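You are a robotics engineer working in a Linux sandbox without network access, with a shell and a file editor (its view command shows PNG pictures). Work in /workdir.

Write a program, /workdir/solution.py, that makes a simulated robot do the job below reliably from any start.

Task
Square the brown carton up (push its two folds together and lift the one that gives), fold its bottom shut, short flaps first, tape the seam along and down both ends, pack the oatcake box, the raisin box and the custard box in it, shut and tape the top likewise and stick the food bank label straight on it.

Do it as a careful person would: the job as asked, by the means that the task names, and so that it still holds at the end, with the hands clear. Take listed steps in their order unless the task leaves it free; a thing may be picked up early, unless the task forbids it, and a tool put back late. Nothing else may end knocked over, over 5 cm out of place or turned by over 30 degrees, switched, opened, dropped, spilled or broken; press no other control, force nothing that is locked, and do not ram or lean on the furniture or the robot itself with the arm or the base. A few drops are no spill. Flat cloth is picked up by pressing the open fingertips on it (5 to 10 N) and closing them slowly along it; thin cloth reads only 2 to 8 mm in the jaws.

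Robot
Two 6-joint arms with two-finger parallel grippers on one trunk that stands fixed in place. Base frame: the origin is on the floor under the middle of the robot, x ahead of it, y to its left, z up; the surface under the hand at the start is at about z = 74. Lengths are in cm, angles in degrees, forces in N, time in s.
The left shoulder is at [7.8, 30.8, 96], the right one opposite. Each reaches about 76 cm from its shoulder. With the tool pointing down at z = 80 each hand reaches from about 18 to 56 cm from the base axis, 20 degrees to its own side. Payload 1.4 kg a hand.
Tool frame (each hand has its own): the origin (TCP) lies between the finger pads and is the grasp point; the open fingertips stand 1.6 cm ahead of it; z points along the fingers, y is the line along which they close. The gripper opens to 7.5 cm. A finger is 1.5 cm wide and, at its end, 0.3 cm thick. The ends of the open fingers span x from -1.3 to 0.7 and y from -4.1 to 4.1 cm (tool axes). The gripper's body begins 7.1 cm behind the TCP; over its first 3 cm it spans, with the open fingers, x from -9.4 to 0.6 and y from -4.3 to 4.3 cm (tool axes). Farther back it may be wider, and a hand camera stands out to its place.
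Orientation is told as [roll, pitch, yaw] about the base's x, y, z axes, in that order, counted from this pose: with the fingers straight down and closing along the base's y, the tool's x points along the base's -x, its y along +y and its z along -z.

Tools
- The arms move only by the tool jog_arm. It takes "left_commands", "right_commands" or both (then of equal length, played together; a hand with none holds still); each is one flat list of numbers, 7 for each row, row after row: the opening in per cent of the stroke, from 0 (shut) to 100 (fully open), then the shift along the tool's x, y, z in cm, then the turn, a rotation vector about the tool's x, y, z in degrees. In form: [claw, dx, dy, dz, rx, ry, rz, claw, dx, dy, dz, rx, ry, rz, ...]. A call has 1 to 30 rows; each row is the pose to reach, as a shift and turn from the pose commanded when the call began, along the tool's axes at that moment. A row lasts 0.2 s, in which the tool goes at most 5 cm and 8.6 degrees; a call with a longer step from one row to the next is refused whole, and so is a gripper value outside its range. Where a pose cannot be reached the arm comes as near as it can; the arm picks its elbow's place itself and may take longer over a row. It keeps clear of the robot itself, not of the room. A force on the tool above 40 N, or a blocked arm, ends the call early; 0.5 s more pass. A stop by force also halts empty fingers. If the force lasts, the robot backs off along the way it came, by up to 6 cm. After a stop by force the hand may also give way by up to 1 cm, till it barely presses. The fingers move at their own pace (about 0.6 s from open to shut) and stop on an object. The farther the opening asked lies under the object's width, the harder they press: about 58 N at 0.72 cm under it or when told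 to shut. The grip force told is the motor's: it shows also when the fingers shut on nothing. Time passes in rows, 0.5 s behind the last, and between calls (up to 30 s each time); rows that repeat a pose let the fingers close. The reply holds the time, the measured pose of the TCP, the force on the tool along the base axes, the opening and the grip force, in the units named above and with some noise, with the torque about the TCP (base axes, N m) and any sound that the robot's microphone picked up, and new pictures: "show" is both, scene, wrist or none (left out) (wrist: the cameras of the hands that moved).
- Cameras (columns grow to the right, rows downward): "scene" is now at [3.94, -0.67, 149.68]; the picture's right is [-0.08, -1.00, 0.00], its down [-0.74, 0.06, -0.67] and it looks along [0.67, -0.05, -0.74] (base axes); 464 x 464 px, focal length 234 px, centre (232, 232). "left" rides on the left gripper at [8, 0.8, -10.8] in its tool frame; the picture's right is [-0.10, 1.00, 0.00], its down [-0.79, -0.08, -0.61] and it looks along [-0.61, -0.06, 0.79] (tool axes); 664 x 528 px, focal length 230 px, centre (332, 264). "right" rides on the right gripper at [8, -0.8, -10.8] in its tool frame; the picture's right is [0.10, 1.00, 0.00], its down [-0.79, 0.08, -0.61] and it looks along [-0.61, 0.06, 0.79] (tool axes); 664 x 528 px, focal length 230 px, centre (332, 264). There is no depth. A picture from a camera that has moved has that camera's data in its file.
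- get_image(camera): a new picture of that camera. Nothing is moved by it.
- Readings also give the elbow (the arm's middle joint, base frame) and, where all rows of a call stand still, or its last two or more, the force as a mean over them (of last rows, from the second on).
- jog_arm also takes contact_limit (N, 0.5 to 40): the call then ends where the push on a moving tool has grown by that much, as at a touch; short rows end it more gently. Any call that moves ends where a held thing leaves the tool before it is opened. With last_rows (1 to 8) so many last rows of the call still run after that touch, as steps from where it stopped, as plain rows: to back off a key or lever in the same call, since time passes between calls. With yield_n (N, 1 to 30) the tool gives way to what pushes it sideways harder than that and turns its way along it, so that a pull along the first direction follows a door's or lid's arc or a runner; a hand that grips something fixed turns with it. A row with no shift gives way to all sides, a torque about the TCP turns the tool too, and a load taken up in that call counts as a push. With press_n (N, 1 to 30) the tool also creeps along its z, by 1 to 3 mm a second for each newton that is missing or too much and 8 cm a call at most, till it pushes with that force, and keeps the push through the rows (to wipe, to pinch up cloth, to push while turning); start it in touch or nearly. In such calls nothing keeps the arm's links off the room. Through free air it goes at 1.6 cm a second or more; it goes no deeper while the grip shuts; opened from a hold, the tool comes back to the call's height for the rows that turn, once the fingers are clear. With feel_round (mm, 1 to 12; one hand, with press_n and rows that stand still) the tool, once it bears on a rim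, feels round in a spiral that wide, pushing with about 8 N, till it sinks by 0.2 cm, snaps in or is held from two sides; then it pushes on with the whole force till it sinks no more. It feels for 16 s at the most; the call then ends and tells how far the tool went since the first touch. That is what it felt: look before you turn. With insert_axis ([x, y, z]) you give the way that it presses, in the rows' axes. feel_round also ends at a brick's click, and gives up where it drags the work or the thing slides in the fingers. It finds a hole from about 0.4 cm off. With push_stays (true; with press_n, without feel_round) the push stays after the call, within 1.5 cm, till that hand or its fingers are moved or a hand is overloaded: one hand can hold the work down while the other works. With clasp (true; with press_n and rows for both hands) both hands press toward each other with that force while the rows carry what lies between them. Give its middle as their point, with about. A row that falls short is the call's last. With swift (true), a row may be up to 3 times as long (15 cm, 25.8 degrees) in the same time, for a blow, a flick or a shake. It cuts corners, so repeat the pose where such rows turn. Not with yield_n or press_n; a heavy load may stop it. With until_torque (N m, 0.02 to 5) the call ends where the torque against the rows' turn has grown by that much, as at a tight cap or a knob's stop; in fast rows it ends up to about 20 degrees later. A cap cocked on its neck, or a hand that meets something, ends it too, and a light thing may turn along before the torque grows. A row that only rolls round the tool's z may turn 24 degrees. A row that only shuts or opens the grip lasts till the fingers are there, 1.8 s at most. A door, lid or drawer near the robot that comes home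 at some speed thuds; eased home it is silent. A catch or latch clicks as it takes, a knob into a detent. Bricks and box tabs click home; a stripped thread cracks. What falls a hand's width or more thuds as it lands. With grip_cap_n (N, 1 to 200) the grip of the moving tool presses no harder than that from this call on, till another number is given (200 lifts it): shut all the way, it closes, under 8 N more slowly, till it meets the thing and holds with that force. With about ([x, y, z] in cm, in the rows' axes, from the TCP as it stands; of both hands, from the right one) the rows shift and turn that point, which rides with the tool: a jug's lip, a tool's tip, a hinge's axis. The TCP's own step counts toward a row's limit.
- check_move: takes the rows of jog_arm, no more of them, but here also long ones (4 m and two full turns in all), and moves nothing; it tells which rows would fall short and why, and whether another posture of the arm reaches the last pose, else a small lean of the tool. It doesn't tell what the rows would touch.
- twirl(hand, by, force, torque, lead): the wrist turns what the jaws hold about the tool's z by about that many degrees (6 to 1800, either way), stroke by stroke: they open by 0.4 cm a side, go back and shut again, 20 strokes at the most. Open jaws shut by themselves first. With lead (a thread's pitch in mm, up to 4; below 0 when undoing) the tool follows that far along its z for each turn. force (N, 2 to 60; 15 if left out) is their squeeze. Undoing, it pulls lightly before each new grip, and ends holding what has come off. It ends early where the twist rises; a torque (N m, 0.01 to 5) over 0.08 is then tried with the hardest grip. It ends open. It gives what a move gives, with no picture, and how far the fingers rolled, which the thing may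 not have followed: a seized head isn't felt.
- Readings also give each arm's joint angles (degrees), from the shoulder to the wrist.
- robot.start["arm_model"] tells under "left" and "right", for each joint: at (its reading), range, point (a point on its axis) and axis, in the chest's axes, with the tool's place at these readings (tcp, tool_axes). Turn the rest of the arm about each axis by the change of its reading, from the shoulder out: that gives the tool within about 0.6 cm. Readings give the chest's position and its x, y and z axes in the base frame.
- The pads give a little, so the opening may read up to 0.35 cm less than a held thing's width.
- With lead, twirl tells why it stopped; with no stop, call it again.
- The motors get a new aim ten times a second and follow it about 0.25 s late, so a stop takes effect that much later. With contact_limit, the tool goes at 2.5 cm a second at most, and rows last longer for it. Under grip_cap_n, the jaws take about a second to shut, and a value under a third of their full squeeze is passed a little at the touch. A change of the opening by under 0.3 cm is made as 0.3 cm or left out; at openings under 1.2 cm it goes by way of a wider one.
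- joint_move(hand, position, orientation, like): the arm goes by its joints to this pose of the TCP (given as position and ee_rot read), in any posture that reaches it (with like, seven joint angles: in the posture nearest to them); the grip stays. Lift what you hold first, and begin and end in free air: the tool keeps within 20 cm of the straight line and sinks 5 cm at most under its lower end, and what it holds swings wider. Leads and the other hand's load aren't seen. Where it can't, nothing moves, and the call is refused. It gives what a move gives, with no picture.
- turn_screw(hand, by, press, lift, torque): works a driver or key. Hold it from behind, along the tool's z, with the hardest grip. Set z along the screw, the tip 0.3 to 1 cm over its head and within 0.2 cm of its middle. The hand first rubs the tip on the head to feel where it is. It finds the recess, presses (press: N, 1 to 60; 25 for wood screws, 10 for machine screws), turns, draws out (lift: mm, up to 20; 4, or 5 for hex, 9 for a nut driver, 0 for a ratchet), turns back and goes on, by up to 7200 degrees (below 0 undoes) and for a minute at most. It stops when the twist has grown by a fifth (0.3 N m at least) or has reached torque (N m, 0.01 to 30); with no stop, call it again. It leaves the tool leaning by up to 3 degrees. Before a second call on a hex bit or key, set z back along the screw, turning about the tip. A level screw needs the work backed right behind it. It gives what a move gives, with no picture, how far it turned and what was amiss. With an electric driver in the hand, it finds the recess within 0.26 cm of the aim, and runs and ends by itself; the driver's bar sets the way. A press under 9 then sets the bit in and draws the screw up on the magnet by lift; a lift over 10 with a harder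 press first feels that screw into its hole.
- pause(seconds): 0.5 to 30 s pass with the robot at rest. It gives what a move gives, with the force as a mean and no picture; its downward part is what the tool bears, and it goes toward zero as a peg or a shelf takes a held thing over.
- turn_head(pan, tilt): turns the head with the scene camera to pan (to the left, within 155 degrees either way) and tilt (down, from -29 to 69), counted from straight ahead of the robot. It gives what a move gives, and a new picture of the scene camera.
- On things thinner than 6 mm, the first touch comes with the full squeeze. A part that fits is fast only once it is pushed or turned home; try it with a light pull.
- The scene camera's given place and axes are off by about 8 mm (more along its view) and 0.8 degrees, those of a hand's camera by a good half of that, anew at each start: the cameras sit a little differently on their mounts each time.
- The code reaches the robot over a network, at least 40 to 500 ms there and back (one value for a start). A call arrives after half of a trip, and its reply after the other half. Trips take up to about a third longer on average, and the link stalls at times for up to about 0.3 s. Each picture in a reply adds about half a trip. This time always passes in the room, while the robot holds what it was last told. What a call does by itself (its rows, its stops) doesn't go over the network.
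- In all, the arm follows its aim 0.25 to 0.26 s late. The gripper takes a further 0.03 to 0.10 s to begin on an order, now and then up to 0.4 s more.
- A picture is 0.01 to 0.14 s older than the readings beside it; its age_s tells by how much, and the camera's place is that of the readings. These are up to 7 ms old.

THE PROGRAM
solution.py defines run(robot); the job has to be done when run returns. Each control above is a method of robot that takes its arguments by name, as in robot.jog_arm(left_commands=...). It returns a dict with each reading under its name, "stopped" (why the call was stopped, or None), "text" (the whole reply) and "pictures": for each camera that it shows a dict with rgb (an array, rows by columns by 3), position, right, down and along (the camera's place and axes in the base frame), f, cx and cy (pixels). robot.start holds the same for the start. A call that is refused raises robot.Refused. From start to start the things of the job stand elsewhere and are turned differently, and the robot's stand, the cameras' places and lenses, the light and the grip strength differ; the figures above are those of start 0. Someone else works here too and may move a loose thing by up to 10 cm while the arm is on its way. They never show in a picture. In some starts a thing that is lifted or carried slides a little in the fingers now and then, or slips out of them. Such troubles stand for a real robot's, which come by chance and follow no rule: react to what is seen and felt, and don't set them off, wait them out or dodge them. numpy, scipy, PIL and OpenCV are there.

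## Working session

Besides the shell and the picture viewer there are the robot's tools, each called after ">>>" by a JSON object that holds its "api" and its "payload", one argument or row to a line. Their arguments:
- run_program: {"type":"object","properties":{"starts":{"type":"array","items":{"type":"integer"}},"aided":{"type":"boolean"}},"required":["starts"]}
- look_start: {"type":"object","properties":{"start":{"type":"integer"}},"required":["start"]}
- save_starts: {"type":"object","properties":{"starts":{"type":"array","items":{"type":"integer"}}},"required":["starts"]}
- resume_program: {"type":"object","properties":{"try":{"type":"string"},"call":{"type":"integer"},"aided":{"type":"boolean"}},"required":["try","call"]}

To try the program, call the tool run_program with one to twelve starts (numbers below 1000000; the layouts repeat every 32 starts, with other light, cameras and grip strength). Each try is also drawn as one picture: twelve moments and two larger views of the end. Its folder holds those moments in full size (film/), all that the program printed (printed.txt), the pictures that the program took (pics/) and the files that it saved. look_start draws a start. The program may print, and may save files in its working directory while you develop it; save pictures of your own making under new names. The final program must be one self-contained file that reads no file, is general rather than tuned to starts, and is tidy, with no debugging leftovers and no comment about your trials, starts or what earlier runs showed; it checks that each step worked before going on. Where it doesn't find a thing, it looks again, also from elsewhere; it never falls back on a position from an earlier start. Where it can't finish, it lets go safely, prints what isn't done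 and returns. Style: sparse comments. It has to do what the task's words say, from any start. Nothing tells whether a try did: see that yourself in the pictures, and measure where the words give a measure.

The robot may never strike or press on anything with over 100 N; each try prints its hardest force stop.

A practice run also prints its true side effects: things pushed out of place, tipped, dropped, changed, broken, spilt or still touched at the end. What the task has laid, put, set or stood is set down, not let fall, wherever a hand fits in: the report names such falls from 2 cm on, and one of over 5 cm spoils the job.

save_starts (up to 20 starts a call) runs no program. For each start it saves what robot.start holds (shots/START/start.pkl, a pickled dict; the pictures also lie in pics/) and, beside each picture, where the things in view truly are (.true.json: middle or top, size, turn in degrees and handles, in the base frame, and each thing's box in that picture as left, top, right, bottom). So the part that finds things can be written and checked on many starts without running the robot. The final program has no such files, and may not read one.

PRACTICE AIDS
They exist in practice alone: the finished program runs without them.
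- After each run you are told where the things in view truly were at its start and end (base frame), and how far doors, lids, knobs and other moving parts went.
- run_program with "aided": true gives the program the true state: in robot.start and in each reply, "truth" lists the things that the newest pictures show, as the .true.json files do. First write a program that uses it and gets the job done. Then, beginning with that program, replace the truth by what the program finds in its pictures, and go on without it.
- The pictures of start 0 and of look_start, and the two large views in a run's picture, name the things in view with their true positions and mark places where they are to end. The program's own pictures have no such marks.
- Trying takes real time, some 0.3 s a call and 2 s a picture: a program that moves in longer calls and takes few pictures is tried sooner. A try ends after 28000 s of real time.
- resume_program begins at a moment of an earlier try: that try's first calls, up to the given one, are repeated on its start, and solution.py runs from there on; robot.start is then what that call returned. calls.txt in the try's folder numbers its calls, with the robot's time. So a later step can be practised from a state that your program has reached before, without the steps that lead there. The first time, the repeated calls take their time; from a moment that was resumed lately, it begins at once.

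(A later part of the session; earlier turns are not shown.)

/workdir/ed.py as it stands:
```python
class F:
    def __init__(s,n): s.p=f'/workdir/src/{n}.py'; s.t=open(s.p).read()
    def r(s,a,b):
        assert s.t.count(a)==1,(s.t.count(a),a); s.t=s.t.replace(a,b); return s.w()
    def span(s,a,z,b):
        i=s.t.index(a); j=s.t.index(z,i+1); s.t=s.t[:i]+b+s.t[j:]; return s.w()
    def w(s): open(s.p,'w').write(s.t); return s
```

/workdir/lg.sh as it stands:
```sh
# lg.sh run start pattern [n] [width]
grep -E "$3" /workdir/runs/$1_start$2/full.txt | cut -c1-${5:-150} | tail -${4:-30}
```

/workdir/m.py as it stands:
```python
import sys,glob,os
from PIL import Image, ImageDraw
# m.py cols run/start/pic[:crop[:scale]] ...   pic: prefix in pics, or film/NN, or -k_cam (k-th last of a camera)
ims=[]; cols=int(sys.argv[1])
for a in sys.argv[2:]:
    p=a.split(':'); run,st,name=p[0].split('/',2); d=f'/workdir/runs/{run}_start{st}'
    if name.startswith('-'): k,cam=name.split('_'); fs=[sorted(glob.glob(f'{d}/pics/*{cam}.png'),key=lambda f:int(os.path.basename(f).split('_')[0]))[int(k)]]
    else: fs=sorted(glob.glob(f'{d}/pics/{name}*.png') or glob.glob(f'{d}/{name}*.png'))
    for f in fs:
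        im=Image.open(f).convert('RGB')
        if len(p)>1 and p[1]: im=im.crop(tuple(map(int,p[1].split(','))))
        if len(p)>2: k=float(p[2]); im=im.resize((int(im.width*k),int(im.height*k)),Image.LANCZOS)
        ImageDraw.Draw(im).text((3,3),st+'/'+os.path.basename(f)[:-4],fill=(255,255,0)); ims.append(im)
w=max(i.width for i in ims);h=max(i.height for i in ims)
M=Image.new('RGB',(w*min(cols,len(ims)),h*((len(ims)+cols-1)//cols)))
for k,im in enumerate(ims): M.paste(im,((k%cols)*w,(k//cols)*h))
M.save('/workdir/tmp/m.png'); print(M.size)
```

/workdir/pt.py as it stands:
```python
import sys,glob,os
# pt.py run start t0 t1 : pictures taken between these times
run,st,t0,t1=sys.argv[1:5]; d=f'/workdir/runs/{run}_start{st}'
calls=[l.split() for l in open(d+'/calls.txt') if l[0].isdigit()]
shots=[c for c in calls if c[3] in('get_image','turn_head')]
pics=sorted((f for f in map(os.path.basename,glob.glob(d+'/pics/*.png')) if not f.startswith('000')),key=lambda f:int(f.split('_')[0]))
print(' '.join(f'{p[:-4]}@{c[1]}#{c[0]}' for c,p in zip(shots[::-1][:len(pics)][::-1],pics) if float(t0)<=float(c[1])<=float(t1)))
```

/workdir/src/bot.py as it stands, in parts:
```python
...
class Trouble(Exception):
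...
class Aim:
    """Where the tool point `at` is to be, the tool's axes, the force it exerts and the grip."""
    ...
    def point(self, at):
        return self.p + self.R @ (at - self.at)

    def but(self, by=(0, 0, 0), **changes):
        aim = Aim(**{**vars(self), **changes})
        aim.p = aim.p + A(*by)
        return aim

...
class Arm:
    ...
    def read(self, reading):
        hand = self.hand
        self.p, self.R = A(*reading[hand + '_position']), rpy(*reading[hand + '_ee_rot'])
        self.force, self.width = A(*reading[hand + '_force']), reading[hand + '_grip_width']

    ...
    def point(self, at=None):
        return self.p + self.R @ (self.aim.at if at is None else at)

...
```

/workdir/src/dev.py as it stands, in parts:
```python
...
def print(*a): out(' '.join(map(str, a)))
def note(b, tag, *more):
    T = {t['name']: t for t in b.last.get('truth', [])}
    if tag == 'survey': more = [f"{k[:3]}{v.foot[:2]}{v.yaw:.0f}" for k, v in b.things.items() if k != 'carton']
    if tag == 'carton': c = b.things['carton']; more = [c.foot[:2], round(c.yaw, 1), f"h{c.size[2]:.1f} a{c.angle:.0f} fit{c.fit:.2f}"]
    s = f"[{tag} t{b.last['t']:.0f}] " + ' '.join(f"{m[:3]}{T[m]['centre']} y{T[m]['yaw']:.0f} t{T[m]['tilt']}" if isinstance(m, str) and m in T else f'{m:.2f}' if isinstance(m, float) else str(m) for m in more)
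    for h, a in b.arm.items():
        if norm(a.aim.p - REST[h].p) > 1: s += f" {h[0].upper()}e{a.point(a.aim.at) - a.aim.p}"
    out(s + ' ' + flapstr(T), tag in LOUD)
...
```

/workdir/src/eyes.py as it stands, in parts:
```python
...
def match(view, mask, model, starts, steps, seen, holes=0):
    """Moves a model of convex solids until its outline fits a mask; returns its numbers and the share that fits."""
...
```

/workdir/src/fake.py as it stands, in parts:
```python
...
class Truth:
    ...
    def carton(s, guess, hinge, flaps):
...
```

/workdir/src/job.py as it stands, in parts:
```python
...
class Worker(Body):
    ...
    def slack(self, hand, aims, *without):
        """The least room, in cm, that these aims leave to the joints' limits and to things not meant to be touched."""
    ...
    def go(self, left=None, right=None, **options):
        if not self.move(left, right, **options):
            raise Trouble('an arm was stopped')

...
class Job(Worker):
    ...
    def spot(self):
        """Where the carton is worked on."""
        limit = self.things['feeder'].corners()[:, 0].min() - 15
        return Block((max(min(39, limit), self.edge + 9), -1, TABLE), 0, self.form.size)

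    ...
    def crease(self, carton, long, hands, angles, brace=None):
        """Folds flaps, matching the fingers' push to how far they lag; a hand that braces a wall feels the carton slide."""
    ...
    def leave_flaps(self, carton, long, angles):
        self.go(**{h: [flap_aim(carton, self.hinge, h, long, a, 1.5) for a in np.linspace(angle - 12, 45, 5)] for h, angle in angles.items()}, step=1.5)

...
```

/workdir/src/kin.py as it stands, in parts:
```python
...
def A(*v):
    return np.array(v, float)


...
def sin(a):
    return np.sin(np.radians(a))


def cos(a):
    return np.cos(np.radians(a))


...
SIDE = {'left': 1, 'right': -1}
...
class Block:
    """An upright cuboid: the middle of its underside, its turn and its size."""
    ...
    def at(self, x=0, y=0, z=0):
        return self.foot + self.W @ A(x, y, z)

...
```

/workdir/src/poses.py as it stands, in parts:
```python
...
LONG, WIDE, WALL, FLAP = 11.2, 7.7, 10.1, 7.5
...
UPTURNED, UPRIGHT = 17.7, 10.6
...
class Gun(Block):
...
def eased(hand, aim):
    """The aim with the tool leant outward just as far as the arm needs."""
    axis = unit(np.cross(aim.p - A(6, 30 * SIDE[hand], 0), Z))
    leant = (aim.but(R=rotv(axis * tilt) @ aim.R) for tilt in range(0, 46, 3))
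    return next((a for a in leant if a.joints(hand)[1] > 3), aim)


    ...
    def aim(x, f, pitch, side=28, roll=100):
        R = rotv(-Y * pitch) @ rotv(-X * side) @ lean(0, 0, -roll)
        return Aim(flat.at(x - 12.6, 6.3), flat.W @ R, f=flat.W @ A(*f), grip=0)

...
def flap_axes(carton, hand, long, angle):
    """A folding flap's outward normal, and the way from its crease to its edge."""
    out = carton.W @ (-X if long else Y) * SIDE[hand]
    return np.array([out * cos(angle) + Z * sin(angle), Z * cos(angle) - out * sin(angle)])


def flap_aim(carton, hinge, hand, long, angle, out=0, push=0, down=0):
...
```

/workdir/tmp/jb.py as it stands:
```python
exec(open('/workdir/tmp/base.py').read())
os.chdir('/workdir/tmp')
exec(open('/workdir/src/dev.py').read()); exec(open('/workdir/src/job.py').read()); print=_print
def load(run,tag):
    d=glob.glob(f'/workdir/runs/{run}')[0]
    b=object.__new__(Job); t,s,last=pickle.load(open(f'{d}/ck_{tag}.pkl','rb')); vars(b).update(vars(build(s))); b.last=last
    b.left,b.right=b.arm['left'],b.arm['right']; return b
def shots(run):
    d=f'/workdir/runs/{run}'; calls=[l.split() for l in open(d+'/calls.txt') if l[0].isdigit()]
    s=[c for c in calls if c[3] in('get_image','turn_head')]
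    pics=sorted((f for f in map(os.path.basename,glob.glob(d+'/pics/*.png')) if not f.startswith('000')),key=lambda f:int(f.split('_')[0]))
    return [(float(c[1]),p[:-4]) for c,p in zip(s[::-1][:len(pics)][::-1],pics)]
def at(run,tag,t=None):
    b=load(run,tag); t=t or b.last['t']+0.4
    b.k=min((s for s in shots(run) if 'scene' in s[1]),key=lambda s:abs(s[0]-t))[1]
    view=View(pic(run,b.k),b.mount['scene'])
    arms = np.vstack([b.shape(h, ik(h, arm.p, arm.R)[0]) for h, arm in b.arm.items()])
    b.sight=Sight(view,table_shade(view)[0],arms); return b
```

```bash
cd /workdir && cat > tmp/t9.py <<'E'
exec(open('/workdir/tmp/jb.py').read())
b=load('119_start29','short1')
for x in (35.5,37,39,41.6,43.5):
  for yaw in (-8,0,8):
    c=Block((x,-1,74),yaw,(15,22,18))
    print(x,yaw,A(*[b.slack('left',[flap_aim(c,UPTURNED,'left',True,0,o,f).but((0,dy,-7.3)) for o,f in ((3,0),(0,8))],'carton') for dy in (0,-3,-4.5,-6.5)]),
      A(*[b.slack('right',[flap_aim(c,UPTURNED,'right',True,0,o,f).but((0,dy,0)) for o,f in ((3,0),(0,8))],'carton') for dy in (0,2,4)]))
E
python3 tmp/t9.py; for s in 1 2 9 12 17 20 22 25 26 30; do echo $s; grep -E "^\[crease t[0-9]+\] (12|90) " runs/119_start$s/full.txt | head -6 | cut -c1-125; done
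```

```text
35.5 -8 [2.3 2.3 2.3 2.3] [10.7 10.5 10.1]
35.5 0 [2.3 2.3 2.3 2.3] [7.4 7.2 6.9]
35.5 8 [2.1 2.1 2.1 2.1] [4.  3.8 3.5]
37 -8 [1.8 1.8 1.8 1.8] [9.4 9.2 8.9]
37 0 [1.8 1.8 1.8 1.8] [6.  5.9 5.6]
37 8 [1.7 1.7 1.6 1.6] [2.7 2.5 2.2]
39 -8 [0.7 0.7 0.7 0.7] [7.6 7.4 7.1]
39 0 [0.7 0.7 0.7 0.7] [4.2 4.1 3.8]
39 8 [0.7 0.7 0.7 0.7] [2.4 2.2 1.9]
41.6 -8 [0.7 0.7 0.7 0.7] [5.3 5.1 4.8]
41.6 0 [0.7 0.7 0.7 0.7] [3.5 3.3 3. ]
41.6 8 [0.7 0.7 0.7 0.7] [2.5 2.3 1.9]
43.5 -8 [0.8 0.8 0.8 0.8] [4.6 4.4 4.1]
43.5 0 [0.7 0.7 0.7 0.7] [3.5 3.2 2.9]
43.5 8 [0.7 0.7 0.7 0.7] [2.5 2.2 1.8]
1
[crease t293] 12 -0.09 5.50 0 [0.] bro[34.6, -1.1, 86.6] y-90 t89 Le[-0.1 -0.1 -0.1] Re[-0.2 -0.  0.1] bbf=15 lbf=96 lw=91 rb
[crease t305] 90 -0.22 7.70 -1.10 [-2.] bro[34.9, -1.1, 86.6] y-91 t90 Le[0.1 -0.2 -0.1] Re[0.2 -0.3 -0.2] bbf=89 btf=2 lbf=9
[crease t338] 12 -0.70 5.50 0 [0.] bro[35.0, -1.0, 86.6] y-90 t90 Le[0.1 0.1 0.2] Re[-0.6 -0.4 -0.4] btf=3 fbf=13 lbf=96 lw=8
[crease t354] 90 0.82 8.30 -1.30 [-1.] bro[35.4, -0.7, 86.6] y-92 t90 Le[0.4 -0.3 0.8] Re[0. -0.4 -0.5] bbf=91 btf=4 ftf=5 lb
[crease t355] 90 0.79 9.80 -1.30 [-1.] bro[35.4, -0.7, 86.6] y-92 t90 Le[0.4 -0.3 0.8] Re[0. -0.4 -0.4] bbf=91 btf=4 ftf=5 lb
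[crease t356] 90 0.73 11.20 -1.20 [-1.] bro[35.4, -0.7, 86.6] y-92 t90 Le[0.4 -0.3 0.7] Re[0.1 -0.4 -0.4] bbf=91 btf=4 fbf=91
2
[crease t261] 12 -0.36 5.50 0 [0.] bro[31.9, 2.3, 86.6] y-96 t88 Le[0. -0.2 -0. ] Re[-0.3 0.  0. ] bbf=16 lbf=96 rbf=94
[crease t272] 90 -0.15 7.80 0.40 [-2.] bro[31.9, 2.3, 86.6] y-96 t90 Le[-0. -0.3 -0.2] Re[0.3 -0.3 -0.2] ftf=3 lbf=96 lw=88 r
[crease t303] 12 -0.87 5.50 0 [0.] bro[32.2, 2.2, 86.6] y-96 t90 Le[0.3 0.1 0.1] Re[-0.6 -0.1 -0.3] btf=2 fbf=12 lbf=96 lw=87
[crease t314] 90 0.44 9.00 1.50 [-1.4] bro[31.9, 2.4, 86.6] y-97 t90 Le[0.3 -0.7 0.4] Re[-0.8 -0. -0.3] ftf=9 lbf=96 lw=88 rb
[crease t818] 12 -0.22 5.50 0 [0.] bro[31.2, -1.0, 79.2] y83 t90 Le[0.2 -0.2 0.1] Re[-0.7 -0.6 -0.4] ftf=12 ltf=97 lw=87 rtf=
[crease t830] 90 0.05 7.40 0 [0.] bro[31.7, -1.1, 79.2] y84 t90 Le[-0. -0.6 0.1] Re[-0.1 -0.1 -0.3] lw=87 rtf=95
9
[crease t297] 12 -0.54 5.50 0 [0.] bro[31.0, -0.2, 86.6] y-95 t89 Le[-0.  0.1 -0.2] Re[-0.6 -0.2 0.2] bbf=13 lbf=95 lw=88 rbf
[crease t308] 90 0.15 4.50 -1.30 [0.7] bro[31.1, -0.2, 86.6] y-95 t90 Le[0.1 0. -0.2] Re[0.3 -0.1 0.1] btf=2 lbf=95 lw=88 rbf
[crease t340] 12 -1.25 5.50 0 [0.] bro[31.1, -0.2, 86.6] y-95 t90 Le[0.7 0.2 0.4] Re[-0.7 -0.1 -0.2] btf=2 fbf=13 lbf=95 lw=8
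[crease t355] 90 0.13 10.40 2.20 [-1.7] bro[30.3, 0.6, 86.4] y-97 t89 Le[0.2 -0.5 0.1] Re[-1.8 0.2 -0.4] btf=-8 ftf=14 lbf=95
[crease t917] 12 -0.47 5.50 0 [0.] bro[34.3, -1.4, 79.2] y88 t90 Le[0.5 0.1 0.3] Re[-0.5 -0.5 -0.3] ftf=10 ltf=97 lw=88 rbf=9
[crease t932] 90 -0.19 7.70 0 [0.8] bro[34.6, -1.6, 79.2] y89 t90 Le[0.3 -0.3 -0.2] Re[0.1 -0.2 -0.3] lw=88 rbf=91 rtf=95
12
[crease t274] 12 -0.56 5.50 0 [0.] bro[31.8, 0.6, 86.6] y-99 t90 Le[0.2 0. 0.2] Re[-0.3 -0.2 -0. ] bbf=9 lbf=97 lw=87 rbf=97
[crease t286] 90 0.69 3.70 0.50 [1.2] bro[31.7, 0.6, 86.6] y-99 t90 Le[0. -0.1 -0.1] Re[0.2 0.5 0.7] ftf=2 lbf=97 lw=87 rbf=9
[crease t287] 90 0.68 4.90 0.60 [1.2] bro[31.7, 0.6, 86.6] y-99 t90 Le[0. -0.1 -0.1] Re[0.2 0.5 0.7] ftf=2 lbf=97 lw=87 rbf=9
[crease t287] 90 0.61 6.20 0.70 [1.2] bro[31.7, 0.6, 86.6] y-99 t90 Le[0. -0.1 -0.1] Re[0.2 0.5 0.6] ftf=2 lbf=97 lw=87 rbf=9
[crease t288] 90 0.57 7.30 0.70 [1.2] bro[31.7, 0.6, 86.6] y-99 t90 Le[0. -0.1 -0.1] Re[0.1 0.5 0.6] ftf=2 lbf=97 lw=87 rbf=9
[crease t289] 90 0.52 8.30 0.70 [1.2] bro[31.7, 0.6, 86.6] y-99 t90 Le[0. -0.2 -0.1] Re[-0.  0.5 0.5] ftf=2 lbf=97 lw=87 rbf=
17
[crease t325] 12 -0.50 5.50 0 [0.] bro[32.8, 1.8, 86.6] y-94 t89 Le[-0.1 0.1 -0.4] Re[-0.6 -0.2 0.1] bbf=16 lbf=97 rbf=98
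[crease t337] 90 0.78 6.00 -0.20 [-1.1] bro[33.0, 1.7, 86.6] y-94 t90 Le[0.2 0.3 -0.4] Re[0.6 0.5 0.8] btf=3 lbf=97 lw=87 rbf
[crease t338] 90 0.69 7.40 0.10 [-1.1] bro[33.0, 1.7, 86.6] y-94 t90 Le[0.2 0.3 -0.4] Re[0.5 0.5 0.7] btf=3 lbf=97 lw=87 rbf=
[crease t339] 90 0.66 8.60 0.50 [-1.1] bro[33.0, 1.7, 86.6] y-94 t90 Le[0.2 0.2 -0.4] Re[0.6 0.5 0.7] btf=3 lbf=97 lw=87 rbf=
[crease t340] 90 0.62 9.80 0.80 [-1.1] bro[33.0, 1.7, 86.6] y-94 t90 Le[0.2 0.2 -0.4] Re[0.6 0.5 0.6] btf=3 lbf=97 lw=87 rbf=
[crease t340] 90 0.53 11.00 1.20 [-1.1] bro[33.0, 1.7, 86.6] y-94 t90 Le[0.1 0.1 -0.4] Re[0.5 0.4 0.5] btf=3 lbf=97 lw=87 rbf
20
[crease t269] 12 -0.18 5.50 0 [0.] bro[32.1, 2.4, 86.6] y-101 t89 Le[0. -0.2 -0. ] Re[-0.2 -0.2 0.1] bbf=14 lbf=97 lw=88 rbf=
[crease t279] 90 -0.12 7.00 0.10 [-1.6] bro[32.2, 2.4, 86.6] y-101 t90 Le[-0. -0.3 -0. ] Re[0.3 -0.2 -0.1] bbf=86 btf=2 lbf=9
[crease t332] 12 -0.55 5.50 0 [0.] bro[31.4, -0.5, 86.6] y-89 t90 Le[0.3 0.2 0.1] Re[-0.3 -0.2 -0.5] btf=3 fbf=14 lbf=96 lw=8
[crease t344] 90 0.65 8.10 0.30 [-1.3] bro[31.2, -0.2, 86.6] y-90 t90 Le[0.4 -1.1 0.6] Re[-0.2 -0.2 -0.5] ftf=6 lbf=96 lw=87 
[crease t345] 90 0.59 9.20 -0.20 [-1.3] bro[31.3, -0.2, 86.6] y-90 t90 Le[0.4 -1.1 0.6] Re[-0.3 -0.1 -0.5] ftf=6 lbf=96 lw=87
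[crease t346] 90 0.53 10.30 -0.70 [-1.3] bro[31.5, -0.2, 86.6] y-90 t90 Le[0.3 -1.2 0.5] Re[-0. -0.1 -0.5] btf=3 ftf=5 lbf=96
22
[crease t324] 12 -1.15 5.50 0 [0.] bro[31.0, 2.8, 86.6] y-94 t90 Le[0.2 -0.1 0.1] Re[-0.9 0. -0.1] bbf=16 lbf=94 lw=88 rbf=97
[crease t338] 90 0.78 4.60 1.60 [1.8] bro[30.8, 2.8, 86.6] y-95 t90 Le[-0. -0.3 -0.1] Re[0.4 0.2 0.8] ftf=3 lbf=94 lw=87 rbf=
[crease t340] 90 0.70 6.00 1.60 [1.8] bro[30.8, 2.8, 86.6] y-95 t90 Le[-0. -0.3 -0.1] Re[0.5 0.3 0.7] ftf=3 lbf=94 lw=87 rbf=
[crease t340] 90 0.71 7.30 1.50 [1.8] bro[30.8, 2.8, 86.6] y-95 t90 Le[-0. -0.3 -0.1] Re[0.6 0.4 0.7] ftf=3 lbf=94 lw=87 rbf=
[crease t342] 90 0.62 8.60 1.50 [1.8] bro[30.8, 2.8, 86.6] y-95 t90 Le[-0. -0.3 -0.1] Re[0.6 0.3 0.6] ftf=3 lbf=94 lw=87 rbf=
[crease t343] 90 0.60 9.70 1.40 [1.8] bro[30.8, 2.8, 86.6] y-95 t90 Le[-0. -0.3 -0.1] Re[0.6 0.3 0.6] ftf=3 lbf=94 lw=87 rbf=
25
[crease t340] 12 -0.15 5.50 0 [0.] bro[32.6, 1.0, 86.6] y-100 t89 Le[0. -0.1 -0.2] Re[-0.2 -0.2 0.2] bbf=14 lbf=100 lw=88 rbf
[crease t355] 90 0.31 6.90 -0.80 [-1.8] bro[32.7, 1.0, 86.6] y-100 t90 Le[0. -0.2 -0.1] Re[0.3 0.1 0.3] btf=2 lbf=100 lw=87 r
[crease t413] 12 -0.82 5.50 0 [0.] bro[31.7, -0.4, 86.6] y-91 t90 Le[0.1 -0.1 0.2] Re[-0.7 -0.2 -0.3] btf=2 fbf=14 lbf=99 lw=
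[crease t430] 90 0.75 8.00 -1.20 [-1.2] bro[31.8, -0.3, 86.6] y-91 t90 Le[0.3 -1.  0.7] Re[-0.1 -0.2 -0.1] btf=3 ftf=5 lbf=99
[crease t431] 90 0.67 9.30 -1.40 [-1.2] bro[31.9, -0.3, 86.6] y-91 t90 Le[0.4 -1.  0.7] Re[-0.1 -0.2 -0.1] btf=4 ftf=4 lbf=99
[crease t432] 90 0.54 10.50 -1.50 [-1.2] bro[31.9, -0.3, 86.6] y-91 t90 Le[0.4 -1.  0.5] Re[-0. -0.3 -0.1] btf=4 ftf=4 lbf=99
26
[crease t250] 12 -0.21 5.50 0 [0.] bro[35.7, 1.3, 86.6] y-91 t89 Le[-0. -0.2 -0.1] Re[-0.3 -0.  0. ] bbf=16 lbf=95 rbf=95
[crease t262] 90 -0.03 7.70 -0.50 [-2.] bro[35.9, 1.3, 86.6] y-91 t90 Le[0.1 -0.5 0. ] Re[0.4 -0.2 -0. ] btf=2 lbf=95 lw=89 r
[crease t334] 12 -0.04 5.50 0 [0.] bro[32.7, -0.3, 86.2] y-90 t89 Le[-0.  0.2 0.1] Re[-0.1 -0.1 -0.5] btf=2 fbf=14 lbf=95 lw=
[crease t345] 90 0.71 8.30 4.30 [-2.] bro[33.1, -0.2, 86.2] y-90 t88 Le[0.2 0.3 0.7] Re[0.2 -0. -0.5] btf=5 ftf=-4 lbf=95 lw=
[crease t346] 90 0.70 9.60 4.80 [-2.] bro[33.1, -0.2, 86.2] y-90 t88 Le[0.3 0.1 0.7] Re[0.2 -0. -0.5] btf=5 ftf=-4 lbf=95 lw=
[crease t347] 90 0.62 10.80 5.00 [-2.] bro[33.1, -0.2, 86.2] y-90 t88 Le[0.3 0.2 0.6] Re[0.2 -0. -0.5] btf=5 ftf=-4 lbf=95 lw
30
[crease t273] 12 -0.83 5.50 0 [0.] bro[33.7, -0.2, 86.6] y-89 t89 Le[0.2 -0.  0. ] Re[-0.6 -0.  0.1] bbf=16 lbf=95 rbf=95
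[crease t285] 90 0.53 4.70 1.70 [1.] bro[33.4, -0.2, 86.6] y-90 t90 Le[-0. -0.2 -0.2] Re[0.7 0. 0.5] bbf=87 ftf=4 lbf=95 lw=8
[crease t286] 90 0.28 5.70 1.60 [1.] bro[33.4, -0.2, 86.6] y-90 t90 Le[-0. -0.2 -0.2] Re[0.6 0.1 0.3] ftf=4 lbf=95 lw=89 rbf=
[crease t317] 12 -1.05 5.50 0 [0.] bro[33.6, -0.2, 86.6] y-89 t90 Le[0.7 0.3 0.1] Re[-0.4 -0.1 -0.1] fbf=8 lbf=95 lw=88 rbf=9
[crease t329] 90 -0.35 10.90 5.00 [-2.] bro[33.6, 0.3, 86.6] y-91 t90 Le[-0.4 0. -0.4] Re[-0.6 0. -0.1] ftf=7 lbf=95 lw=88 rb
```

```bash
cd /workdir && python3 - <<'E'
from ed import F
f=F('job')
f.span("    def crease(self","    def leave_flaps(",'''    def crease(self, carton, long, hands, angles, brace=None):
        """Folds flaps, matching the fingers' push to how far they lag; a hand that braces the carton feels it slide."""
        others = {h: arm.aim.but(p=arm.point()) for h, arm in self.arm.items() if h not in hands and arm.aim.f.any()}
        push, resist, slide, down, across = 5.5 if long else 4, 0, 0, dict.fromkeys(hands, 0), carton.W @ X
        for angle in angles:
            for _ in range(5 if angle < 70 else 3):
                aims = {h: flap_aim(carton, self.hinge, h, long, angle, 0, push, down[h]) for h in hands}
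                sideways = sum(aim.f for aim in aims.values()) * (0.6, 0.6, 0) + across * resist
                self.go(**{h: aim.but(across * np.clip(slide, -1, 1)) for h, aim in aims.items()},
                        **{h: aim.but(f=aim.f - sideways) for h, aim in others.items()}, step=1)
                slide = (self.arm[brace].point() - others[brace].p) @ across if brace else 0
                off = {h: self.arm[h].point(aim.at) - aim.p - across * slide for h, aim in aims.items()}
                lag = np.mean([flap_axes(carton, h, long, angle)[0] @ off[h] for h in hands])
                note(self, 'crease' if long else 'crs', angle, round(lag, 2), round(push, 1), round(resist, 1), A(*down.values()), 'brown carton')
                push, resist = np.clip(push + 1.8 * lag, 2, 12 if long else 7), np.clip(resist + 2 * slide, -5, 5)
                for h in hands:
                    down[h] = np.clip(down[h] + 1.5 * (off[h][2] - lag * sin(angle)), -2 * max(cos(angle), 0), 3)
                if lag < 0.45:
                    break
            if not -5 < lag < 2:
                raise Trouble('a flap does not follow the finger')

''')
f.r("0, *more).but(-Z * 7.3)","0, *more).but(carton.W @ A(0, -5, -7.3))")
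f.r("return Aim(carton.at(2.8, -4, self.hinge + z), carton.W","return Aim(carton.at(2.8 + min(z, 3) ** 2 / 9, -4, self.hinge + z), carton.W")
E
./lg.sh 119 26 '.' 2000 130 | awk '/== short1/,/== tape1/' | grep -vE 'survey|crease|roll|unmoved' | head -50
```

```text
== short1 232.7
[carton t233] [43.2 1.4] 2.20 h25.2 a2 fit0.99 
[flaps t233] 0 0 
[carton t233] [43.2 1.4] 1.90 h25.2 a2 fit0.99 
[short t271] Le[-0.1 -0. -0.2] Re[0. -0. -0.5] bbf=52 btf=2 lbf=95 lw=89 rbf=95
[carton t278] [43.6 1.1] 0.00 h25.2 a0 fit0.99 
[flaps t278] 0 53 
[carton t278] [43.6 1.1] 0.00 h25.2 a0 fit0.99 
[carton t299] [39.3 2.5] -3.40 h25.2 a-3 fit0.99 lbf=95 lw=89
[clasp t309] -0.12 Le[0.  0.2 -0.1] Re[0.2 -0.2 0.1] bbf=52 lbf=95 lw=87 rbf=94
[swung t312] Le[-0.1 -0.  0.1] Re[-0.2 0.1 0. ] bbf=52 lbf=95 lw=87 rbf=94
[carton t319] [40.2 -0.3] 0.00 h25.2 a0 fit0.99 lw=87
[short t360] Le[-0.1 0.  0. ] Re[0.1 -0.1 -0.4] bbf=53 fbf=53 lbf=95 lw=87 rbf=94
[carton t366] [39.7 -0.2] -1.90 h22.2 a-2 fit0.99 lw=87
[flaps t366] 45 53 lw=87
== long1 365.5
[carton t384] [39.8 -0.2] -1.10 h22.2 a-1 fit0.99 lw=87
[carton t404] [43.7 -0.2] -2.60 h22.2 a-3 fit1.00 
[carton t423] [39.2 1.6] -3.40 h22.2 a-3 fit1.00 lbf=95 lw=88
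[carton t442] [43.7 1.5] -3.40 h22.2 a-3 fit0.99 
[carton t462] [39.3 3.3] -3.70 h22.2 a-4 fit0.99 lbf=95 lw=88
[clasp t473] -0.06 Le[-0.1 0.2 -0.2] Re[-0.1 -0.3 -0.1] bbf=53 fbf=53 lbf=95 lw=87 rbf=94
[swung t476] Le[-0.2 -0.  0.1] Re[-0.1 0.2 0. ] bbf=53 fbf=53 lbf=95 lw=87 rbf=94
[carton t483] [39.8 -0.3] 0.00 h22.2 a0 fit0.99 lw=87
[carton t502] [43.5 -0.4] -1.50 h22.2 a-2 fit0.99 
[carton t520] [39.8 1.1] -3.00 h22.2 a-3 fit0.99 lw=88
[carton t538] [43.5 1.1] -2.20 h22.2 a-2 fit0.99 
tape_end: the carton does not come into place
[carton t560] [39.7 3.1] -4.10 h22.2 a-4 fit1.00 lbf=95 lw=88
[clasp t570] -0.06 Le[0.  0.1 -0.1] Re[-0.1 -0.3 -0.1] bbf=53 fbf=53 lbf=95 lw=87 rbf=94
[swung t573] Le[-0.1 -0.2 0. ] Re[0.1 0.1 0.2] bbf=53 fbf=53 lbf=95 lw=87 rbf=94
[carton t580] [41.9 -0.3] 3.40 h22.2 a3 fit0.98 
[held t592] Le[0.2 0.1 0.2] fbf=85 lbf=95 lw=87 rbf=94
[gun t604] 2.19 Le[0.2 0.1 0.1] Re[0.2 -0.1 0.3] fbf=86 lbf=95 lw=87 rbf=94
[gunup t606] red[58.7, -55.3, 85.9] y26 t1 [53.5 -59.9 85.5] Le[0.2 0.1 0.1] Re[0.2 0.3 -0.6] fbf=86 lbf=95 lw=87 rbf=94
  ! t629 heard: rip
  ! t635 heard: rip
  ! t640 heard: rip, rip, rip
  ! t644 heard: snap
[gundown t651] red[56.0, -55.6, 86.0] y31 t3 [51.2 -60.8 85.8] 2.19 Le[0.4 0.1 0.1] Re[0.1 -0.6 0.7] btf=4 ftf=-2 lbf=95 lw=87 rbf
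[carton t674] [42.1 -0.5] 3.40 h18.0 a3 fit0.99 
[taped t674] 1.00 6.00 
== tape1 673.7
```

```bash
cd /workdir && cat > tmp/t9.py <<'E'
exec(open('/workdir/tmp/jb.py').read())
import re as RE
for d in sorted(glob.glob('/workdir/runs/119_*')+glob.glob('/workdir/runs/108_*')):
    run=os.path.basename(d)
    if not os.path.exists(d+'/ck_upend.pkl'): continue
    g=load(run,'upend').spot.foot[0]
    L=[l for l in open(d+'/full.txt') if not l.startswith(('[survey','  !'))]; o=[]
    for a,b,c in zip(L,L[1:],L[2:]):
        if a.startswith('[carton') and b.startswith('[unmoved') and c.startswith('[carton'):
            P=[RE.match(r'\[carton t(\d+)\] \[ *(\S+) +(\S+?) *\] (\S+) h(\S+)',x) for x in (a,c)]
            x0,x1=float(P[0][2]),float(P[1][2]); o.append(f"h{P[0][5]} {g-x0:+.1f}>{(x1-g)*np.sign(g-x0):+.1f}")
    print(run,round(g,1),' | '.join(o))
E
python3 tmp/t9.py
```

```text
108_start1 40.8 
108_start21 41.6 h25.2 -1.7>+0.7 | h10.9 +2.1>+1.0
108_start25 39.0 
108_start26 41.6 h25.2 -2.3>+0.3 | h22.2 -7.0>+1.3
108_start29 39.0 
108_start30 41.4 
108_start31 41.6 
108_start5 39.0 h25.2 -5.2>+1.1
108_start8 39.0 h10.9 +2.1>+0.7 | h10.9 -0.9>+5.5 | h10.9 +5.5>+0.5
119_start1 40.8 
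119_start12 39.0 
119_start17 39.0 h10.9 +2.3>+1.0 | h10.9 -1.0>+6.5 | h10.9 +6.5>+0.7
119_start2 39.0 h10.9 +2.3>+0.8 | h10.9 -0.8>+5.2 | h10.9 +5.4>+0.6
119_start20 39.0 h10.9 +1.9>+0.8 | h10.9 -0.7>+5.1
119_start22 39.0 h25.2 +2.5>+2.2
119_start25 39.0 h10.9 +2.1>+1.1 | h10.9 -1.1>+4.4 | h10.9 +4.3>+1.0
119_start26 41.6 h25.2 -2.0>+2.3 | h22.2 +1.8>+2.1 | h22.2 -2.1>+2.4 | h22.2 +2.4>+2.1 | h22.2 -2.1>+2.3 | h22.2 +1.8>+1.9 | h22.2 -1.9>+1.8 | h22.2 +1.8>+1.9 | h18.0 -1.6>+1.7 | h18.0 +1.7>+1.9 | h18.0 -1.9>+2.1 | h18.0 +2.1>+2.1 | h18.0 -2.1>+1.7
119_start29 39.0 h25.2 -3.2>+1.5 | h25.2 -4.2>+1.8 | h25.2 +1.8>+2.4 | h25.2 -3.5>+1.7 | h25.2 +1.7>+2.7
119_start30 41.6 h18.1 +1.7>+1.8 | h18.1 -1.8>+2.5 | h18.1 +2.5>+1.5 | h18.1 -1.9>+2.5 | h18.1 +2.5>+1.4
119_start9 39.0 h18.1 +2.0>+2.0 | h10.9 +2.4>+0.6
```

```bash
cd /workdir && python3 - <<'E'
from ed import F
F('poses').r("""    s = SIDE[hand]
    return eased(hand, Aim(carton.at(-way * (WIDE + 0.5 + out), s * 8.3, 7.5)""","""    s, finger = SIDE[hand], 2.4 if carton.size[2] > 12 else 1.3
    return eased(hand, Aim(carton.at(-way * (WIDE + finger + out), s * 8.3, 7.5)""")
F('job').r("elif not -1.6 < off[0] <","elif not max(-1.6, self.edge + 8 - goal[0]) < off[0] <")
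E
./lg.sh 119 12 '.' 2000 150 | awk '/== long1/,0' | grep -vE 'survey|crease' | head -50; python3 pt.py 119 12 380 620
```

```text
== long1 429.4
[unmoved t434] tape gun [0.6 -1.2] -1.40 Re[0. -0.2 0.1] 
[carton t446] [38.7 -1.1] -0.40 h22.2 a-0 fit0.99 rbf=97
[unmoved t451] carton [0. 0.] -0.40 0.99 Le[0. -0.3 -0.1] bbf=53 btf=4 fbf=52 ftf=2 lbf=97 lw=87 rbf=97
[held t455] Le[0.5 0.3 0.1] bbf=79 btf=4 lbf=97 lw=87 rbf=97
[unmoved t460] tape gun [-0.4 -1.7] -0.80 Le[0.5 0.3 0.2] Re[-0.  0.2 0.3] bbf=79 btf=4 lbf=97 lw=87 rbf=97
[gun t467] 2.20 Le[0.5 0.3 0.2] Re[-0. -0.2 0.3] bbf=79 btf=4 lbf=97 lw=87 rbf=97
[gunup t469] red[47.1, -54.0, 86.0] y25 t1 [40.7 -59.8 85.8] Le[0.5 0.3 0.2] Re[-0. -0.1 -0.3] bbf=79 btf=4 lbf=97 lw=87 rbf=97
[roller t479] [-2.4 -0.9 0. ] Le[0.5 0.3 0.2] Re[-0.1 -0.3 0. ] bbf=80 btf=4 lbf=97 lw=87 rbf=97
[roll t482] -14.70 -6.50 0 0 [0.5 -14.2 -6.2] Le[0.5 0.3 0.2] Re[0.1 0.5 0.3] bbf=80 btf=4 lbf=97 lw=87 rbf=97
[roll t486] -10.90 -6.50 0 0 [0.1 -12.  -6.8] Le[0.5 0.3 0.2] Re[-0.3 -1.1 -0.3] bbf=80 btf=4 lbf=97 lw=87 rbf=97
[roll t487] -12.00 -6.50 6.50 0 [0.4 -11.2 -6.7] Le[0.4 -0.  0.2] Re[0.  0.8 -0.2] bbf=80 btf=4 lbf=97 lw=87 rbf=97
[roll t488] -11.20 -6.50 6.50 0 [0.3 -11.  -6.8] Le[0.4 0. 0.2] Re[-0.  0.2 -0.3] bbf=80 btf=4 lbf=97 lw=88 rbf=97
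[roll t491] -11.20 -1.30 6.50 0 [0.4 -11.  -1.5] Le[0.4 0. 0.2] Re[0.  0.2 -0.2] bbf=80 btf=4 lbf=97 lw=88 rbf=97
[roll t492] -12.00 -0.50 2.50 0 [0.6 -11.5 -0.3] Le[0.5 0.2 0.2] Re[0.3 0.5 0.2] bbf=80 btf=4 lbf=97 lw=88 rbf=97
[roll t492] -12.00 0.10 2.50 0 [0.7 -11.5  0.3] Le[0.5 0.2 0.2] Re[0.4 0.5 0.2] bbf=80 btf=4 lbf=97 lw=88 rbf=97
[roll t493] -12.00 0.70 2.50 0 [0.7 -11.5  0.8] Le[0.5 0.2 0.2] Re[0.4 0.5 0.1] bbf=80 btf=4 lbf=97 lw=88 rbf=97
[roll t494] -12.00 1.30 2.50 0 [0.7 -11.5  1.4] Le[0.5 0.2 0.2] Re[0.4 0.5 0.1] bbf=80 btf=4 lbf=97 lw=88 rbf=97
[roll t495] -12.00 1.90 2.50 0 [1.1 -11.  2.6] Le[0.5 0.2 0.2] Re[0.8 1. 0.7] bbf=80 btf=4 lbf=97 lw=88 rbf=97
[roll t496] -12.00 2.50 2.50 0 [1.2 -11.  2.8] Le[0.5 0.2 0.2] Re[0.9 1. 0.3] bbf=80 btf=4 lbf=97 lw=88 rbf=97
[roll t497] -12.00 3.10 2.50 0 [1.2 -11.  3.4] Le[0.5 0.2 0.2] Re[0.8 1. 0.3] bbf=80 btf=4 lbf=97 lw=88 rbf=97
[roll t497] -12.00 3.70 2.50 0 [1.5 -8.9 4.8] Le[0.5 0.1 0.2] Re[1.2 3.1 1.1] bbf=80 btf=4 lbf=97 lw=88 rbf=97
[roll t499] -9.20 4.50 0 -2 [0.2 -8.9 4.3] Le[0.5 0.2 0.2] Re[-0.2 0.3 -0.2] bbf=80 btf=4 lbf=97 lw=88 rbf=97
  ! t500 heard: rip
[roll t500] -9.60 4.20 0 -7.50 [-0.6 -9.8 3.1] Le[0.4 0.2 0.1] Re[-1. -0.2 -1.1] btf=3 ftf=2 lbf=97 lw=88 rbf=97
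[roll t501] -9.60 3.00 0 -7.50 [0.1 -9.4 3. ] Le[0.4 0.2 0.1] Re[-0.3 0.1 0. ] btf=3 ftf=2 lbf=97 lw=88 rbf=97
  ! t506 heard: snap
[roll t506] 2.40 3.20 0.90 -7.50 [-0.5 2.9 3. ] Le[0.3 0.2 0.1] Re[-0.  0.5 -0.2] btf=3 ftf=2 lbf=97 lw=88 rbf=97
[gundown t517] red[47.2, -54.3, 85.9] y26 t2 [40.8 -60.3 85.6] 2.16 Le[0.3 0.2 0.1] Re[0.1 -0.5 0.5] bbf=82 btf=3 ftf=3 lbf=97 lw=88 rbf=97
  ! t522 right hand out of reach, approached as far as the arm can: row 1 (row 1: the arm can't take that pose from this posture; short by 0.0 cm and 
  ! t526 heard: rip
[align t539] right [0.1 -0.9 0.9] [0.4 -3.5 -1.7] rbf=97
[align t540] right [0.1 -0.1 0.1] [0.4 -0.3 -0.1] rbf=97
[carton t540] [38.8 -1.1] -1.50 h18.0 a-2 fit0.99 rbf=97
[taped t540] 0.00 0.00 rbf=97
tape_end: the tape does not cover the seam and the end
[carton t540] [38.7 -1.2] -1.90 h18.0 a-2 fit0.99 rbf=97
[unmoved t546] carton [-0.4 -3.2] 5.30 0.99 Le[0.1 -0.2 0.2] bbf=53 btf=3 fbf=53 lbf=97 lw=88 rbf=97
tape_end: the carton has moved
[carton t554] [38.4 -4.5] 2.60 h18.0 a3 fit0.99 fbf=53 rbf=97
[unmoved t559] carton [0. 0.] 0.40 0.99 Le[-0.3 -0.1 0. ] Re[-0. -0. -0.1] bbf=53 fbf=53 lbf=97 lw=88 rbf=97
[clasp t565] -0.04 Le[0.2 0.3 0.1] Re[-0.1 -0.2 -0.2] bbf=53 fbf=53 lbf=97 lw=88 rbf=97
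[swung t567] Le[0.3 -0.2 0.1] Re[-0.1 0. -0.2] bbf=53 fbf=53 lbf=97 lw=87 rbf=97
[carton t574] [39.1 -1.4] 0.40 h18.0 a0 fit0.99 rbf=97
[unmoved t580] carton [-0.6 -2.8] 4.90 0.98 Le[0. 0.2 0.2] bbf=53 btf=3 fbf=53 lbf=97 lw=88 rbf=97
tape_end: the carton has moved
[carton t587] [38.6 -4.4] 4.50 h18.0 a4 fit0.99 fbf=53 rbf=97
[unmoved t593] carton [0. 0.] 0.00 0.99 Le[-0.3 -0.1 -0.1] Re[-0.1 -0.1 -0.1] bbf=53 fbf=53 lbf=97 lw=88 rbf=97
[clasp t598] -0.04 Le[-0.  0.3 -0.1] Re[0.1 -0.2 -0.2] bbf=53 fbf=53 lbf=97 lw=88 rbf=97
[swung t600] Le[-0.1 -0.2 -0. ] Re[0.1 0. -0. ] bbf=53 btf=4 fbf=53 lbf=97 lw=87 rbf=97
236_scene@386.6#208 238_scene@392.5#210 267_scene@429.5#238 268_scene@430.8#239 270_right@433.9#241 277_scene@445.7#248 278_scene@446.1#249 280_scene@451.3#251 285_right@460.0#256 299_scene@479.3#269 332_right@534.5#300 335_scene@540.2#303 336_scene@540.8#304 337_scene@541.3#305 339_scene@546.6#307 342_scene@553.8#310 343_scene@554.2#311 345_scene@559.3#313 354_scene@574.2#322 356_scene@579.6#324 359_scene@586.7#327 360_scene@587.2#328 362_scene@592.7#330 371_scene@607.6#339 373_scene@613.0#341 375_scene@615.5#343 376_scene@618.4#344
```

```bash
cd /workdir && python3 m.py 3 119/12/285 119/12/299:130,120,350,300:3 119/12/332 119/12/335:130,120,350,300:3 119/12/339:130,120,350,300:3 119/12/375:130,120,350,300:3
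```

```text
(1992, 1080)
```

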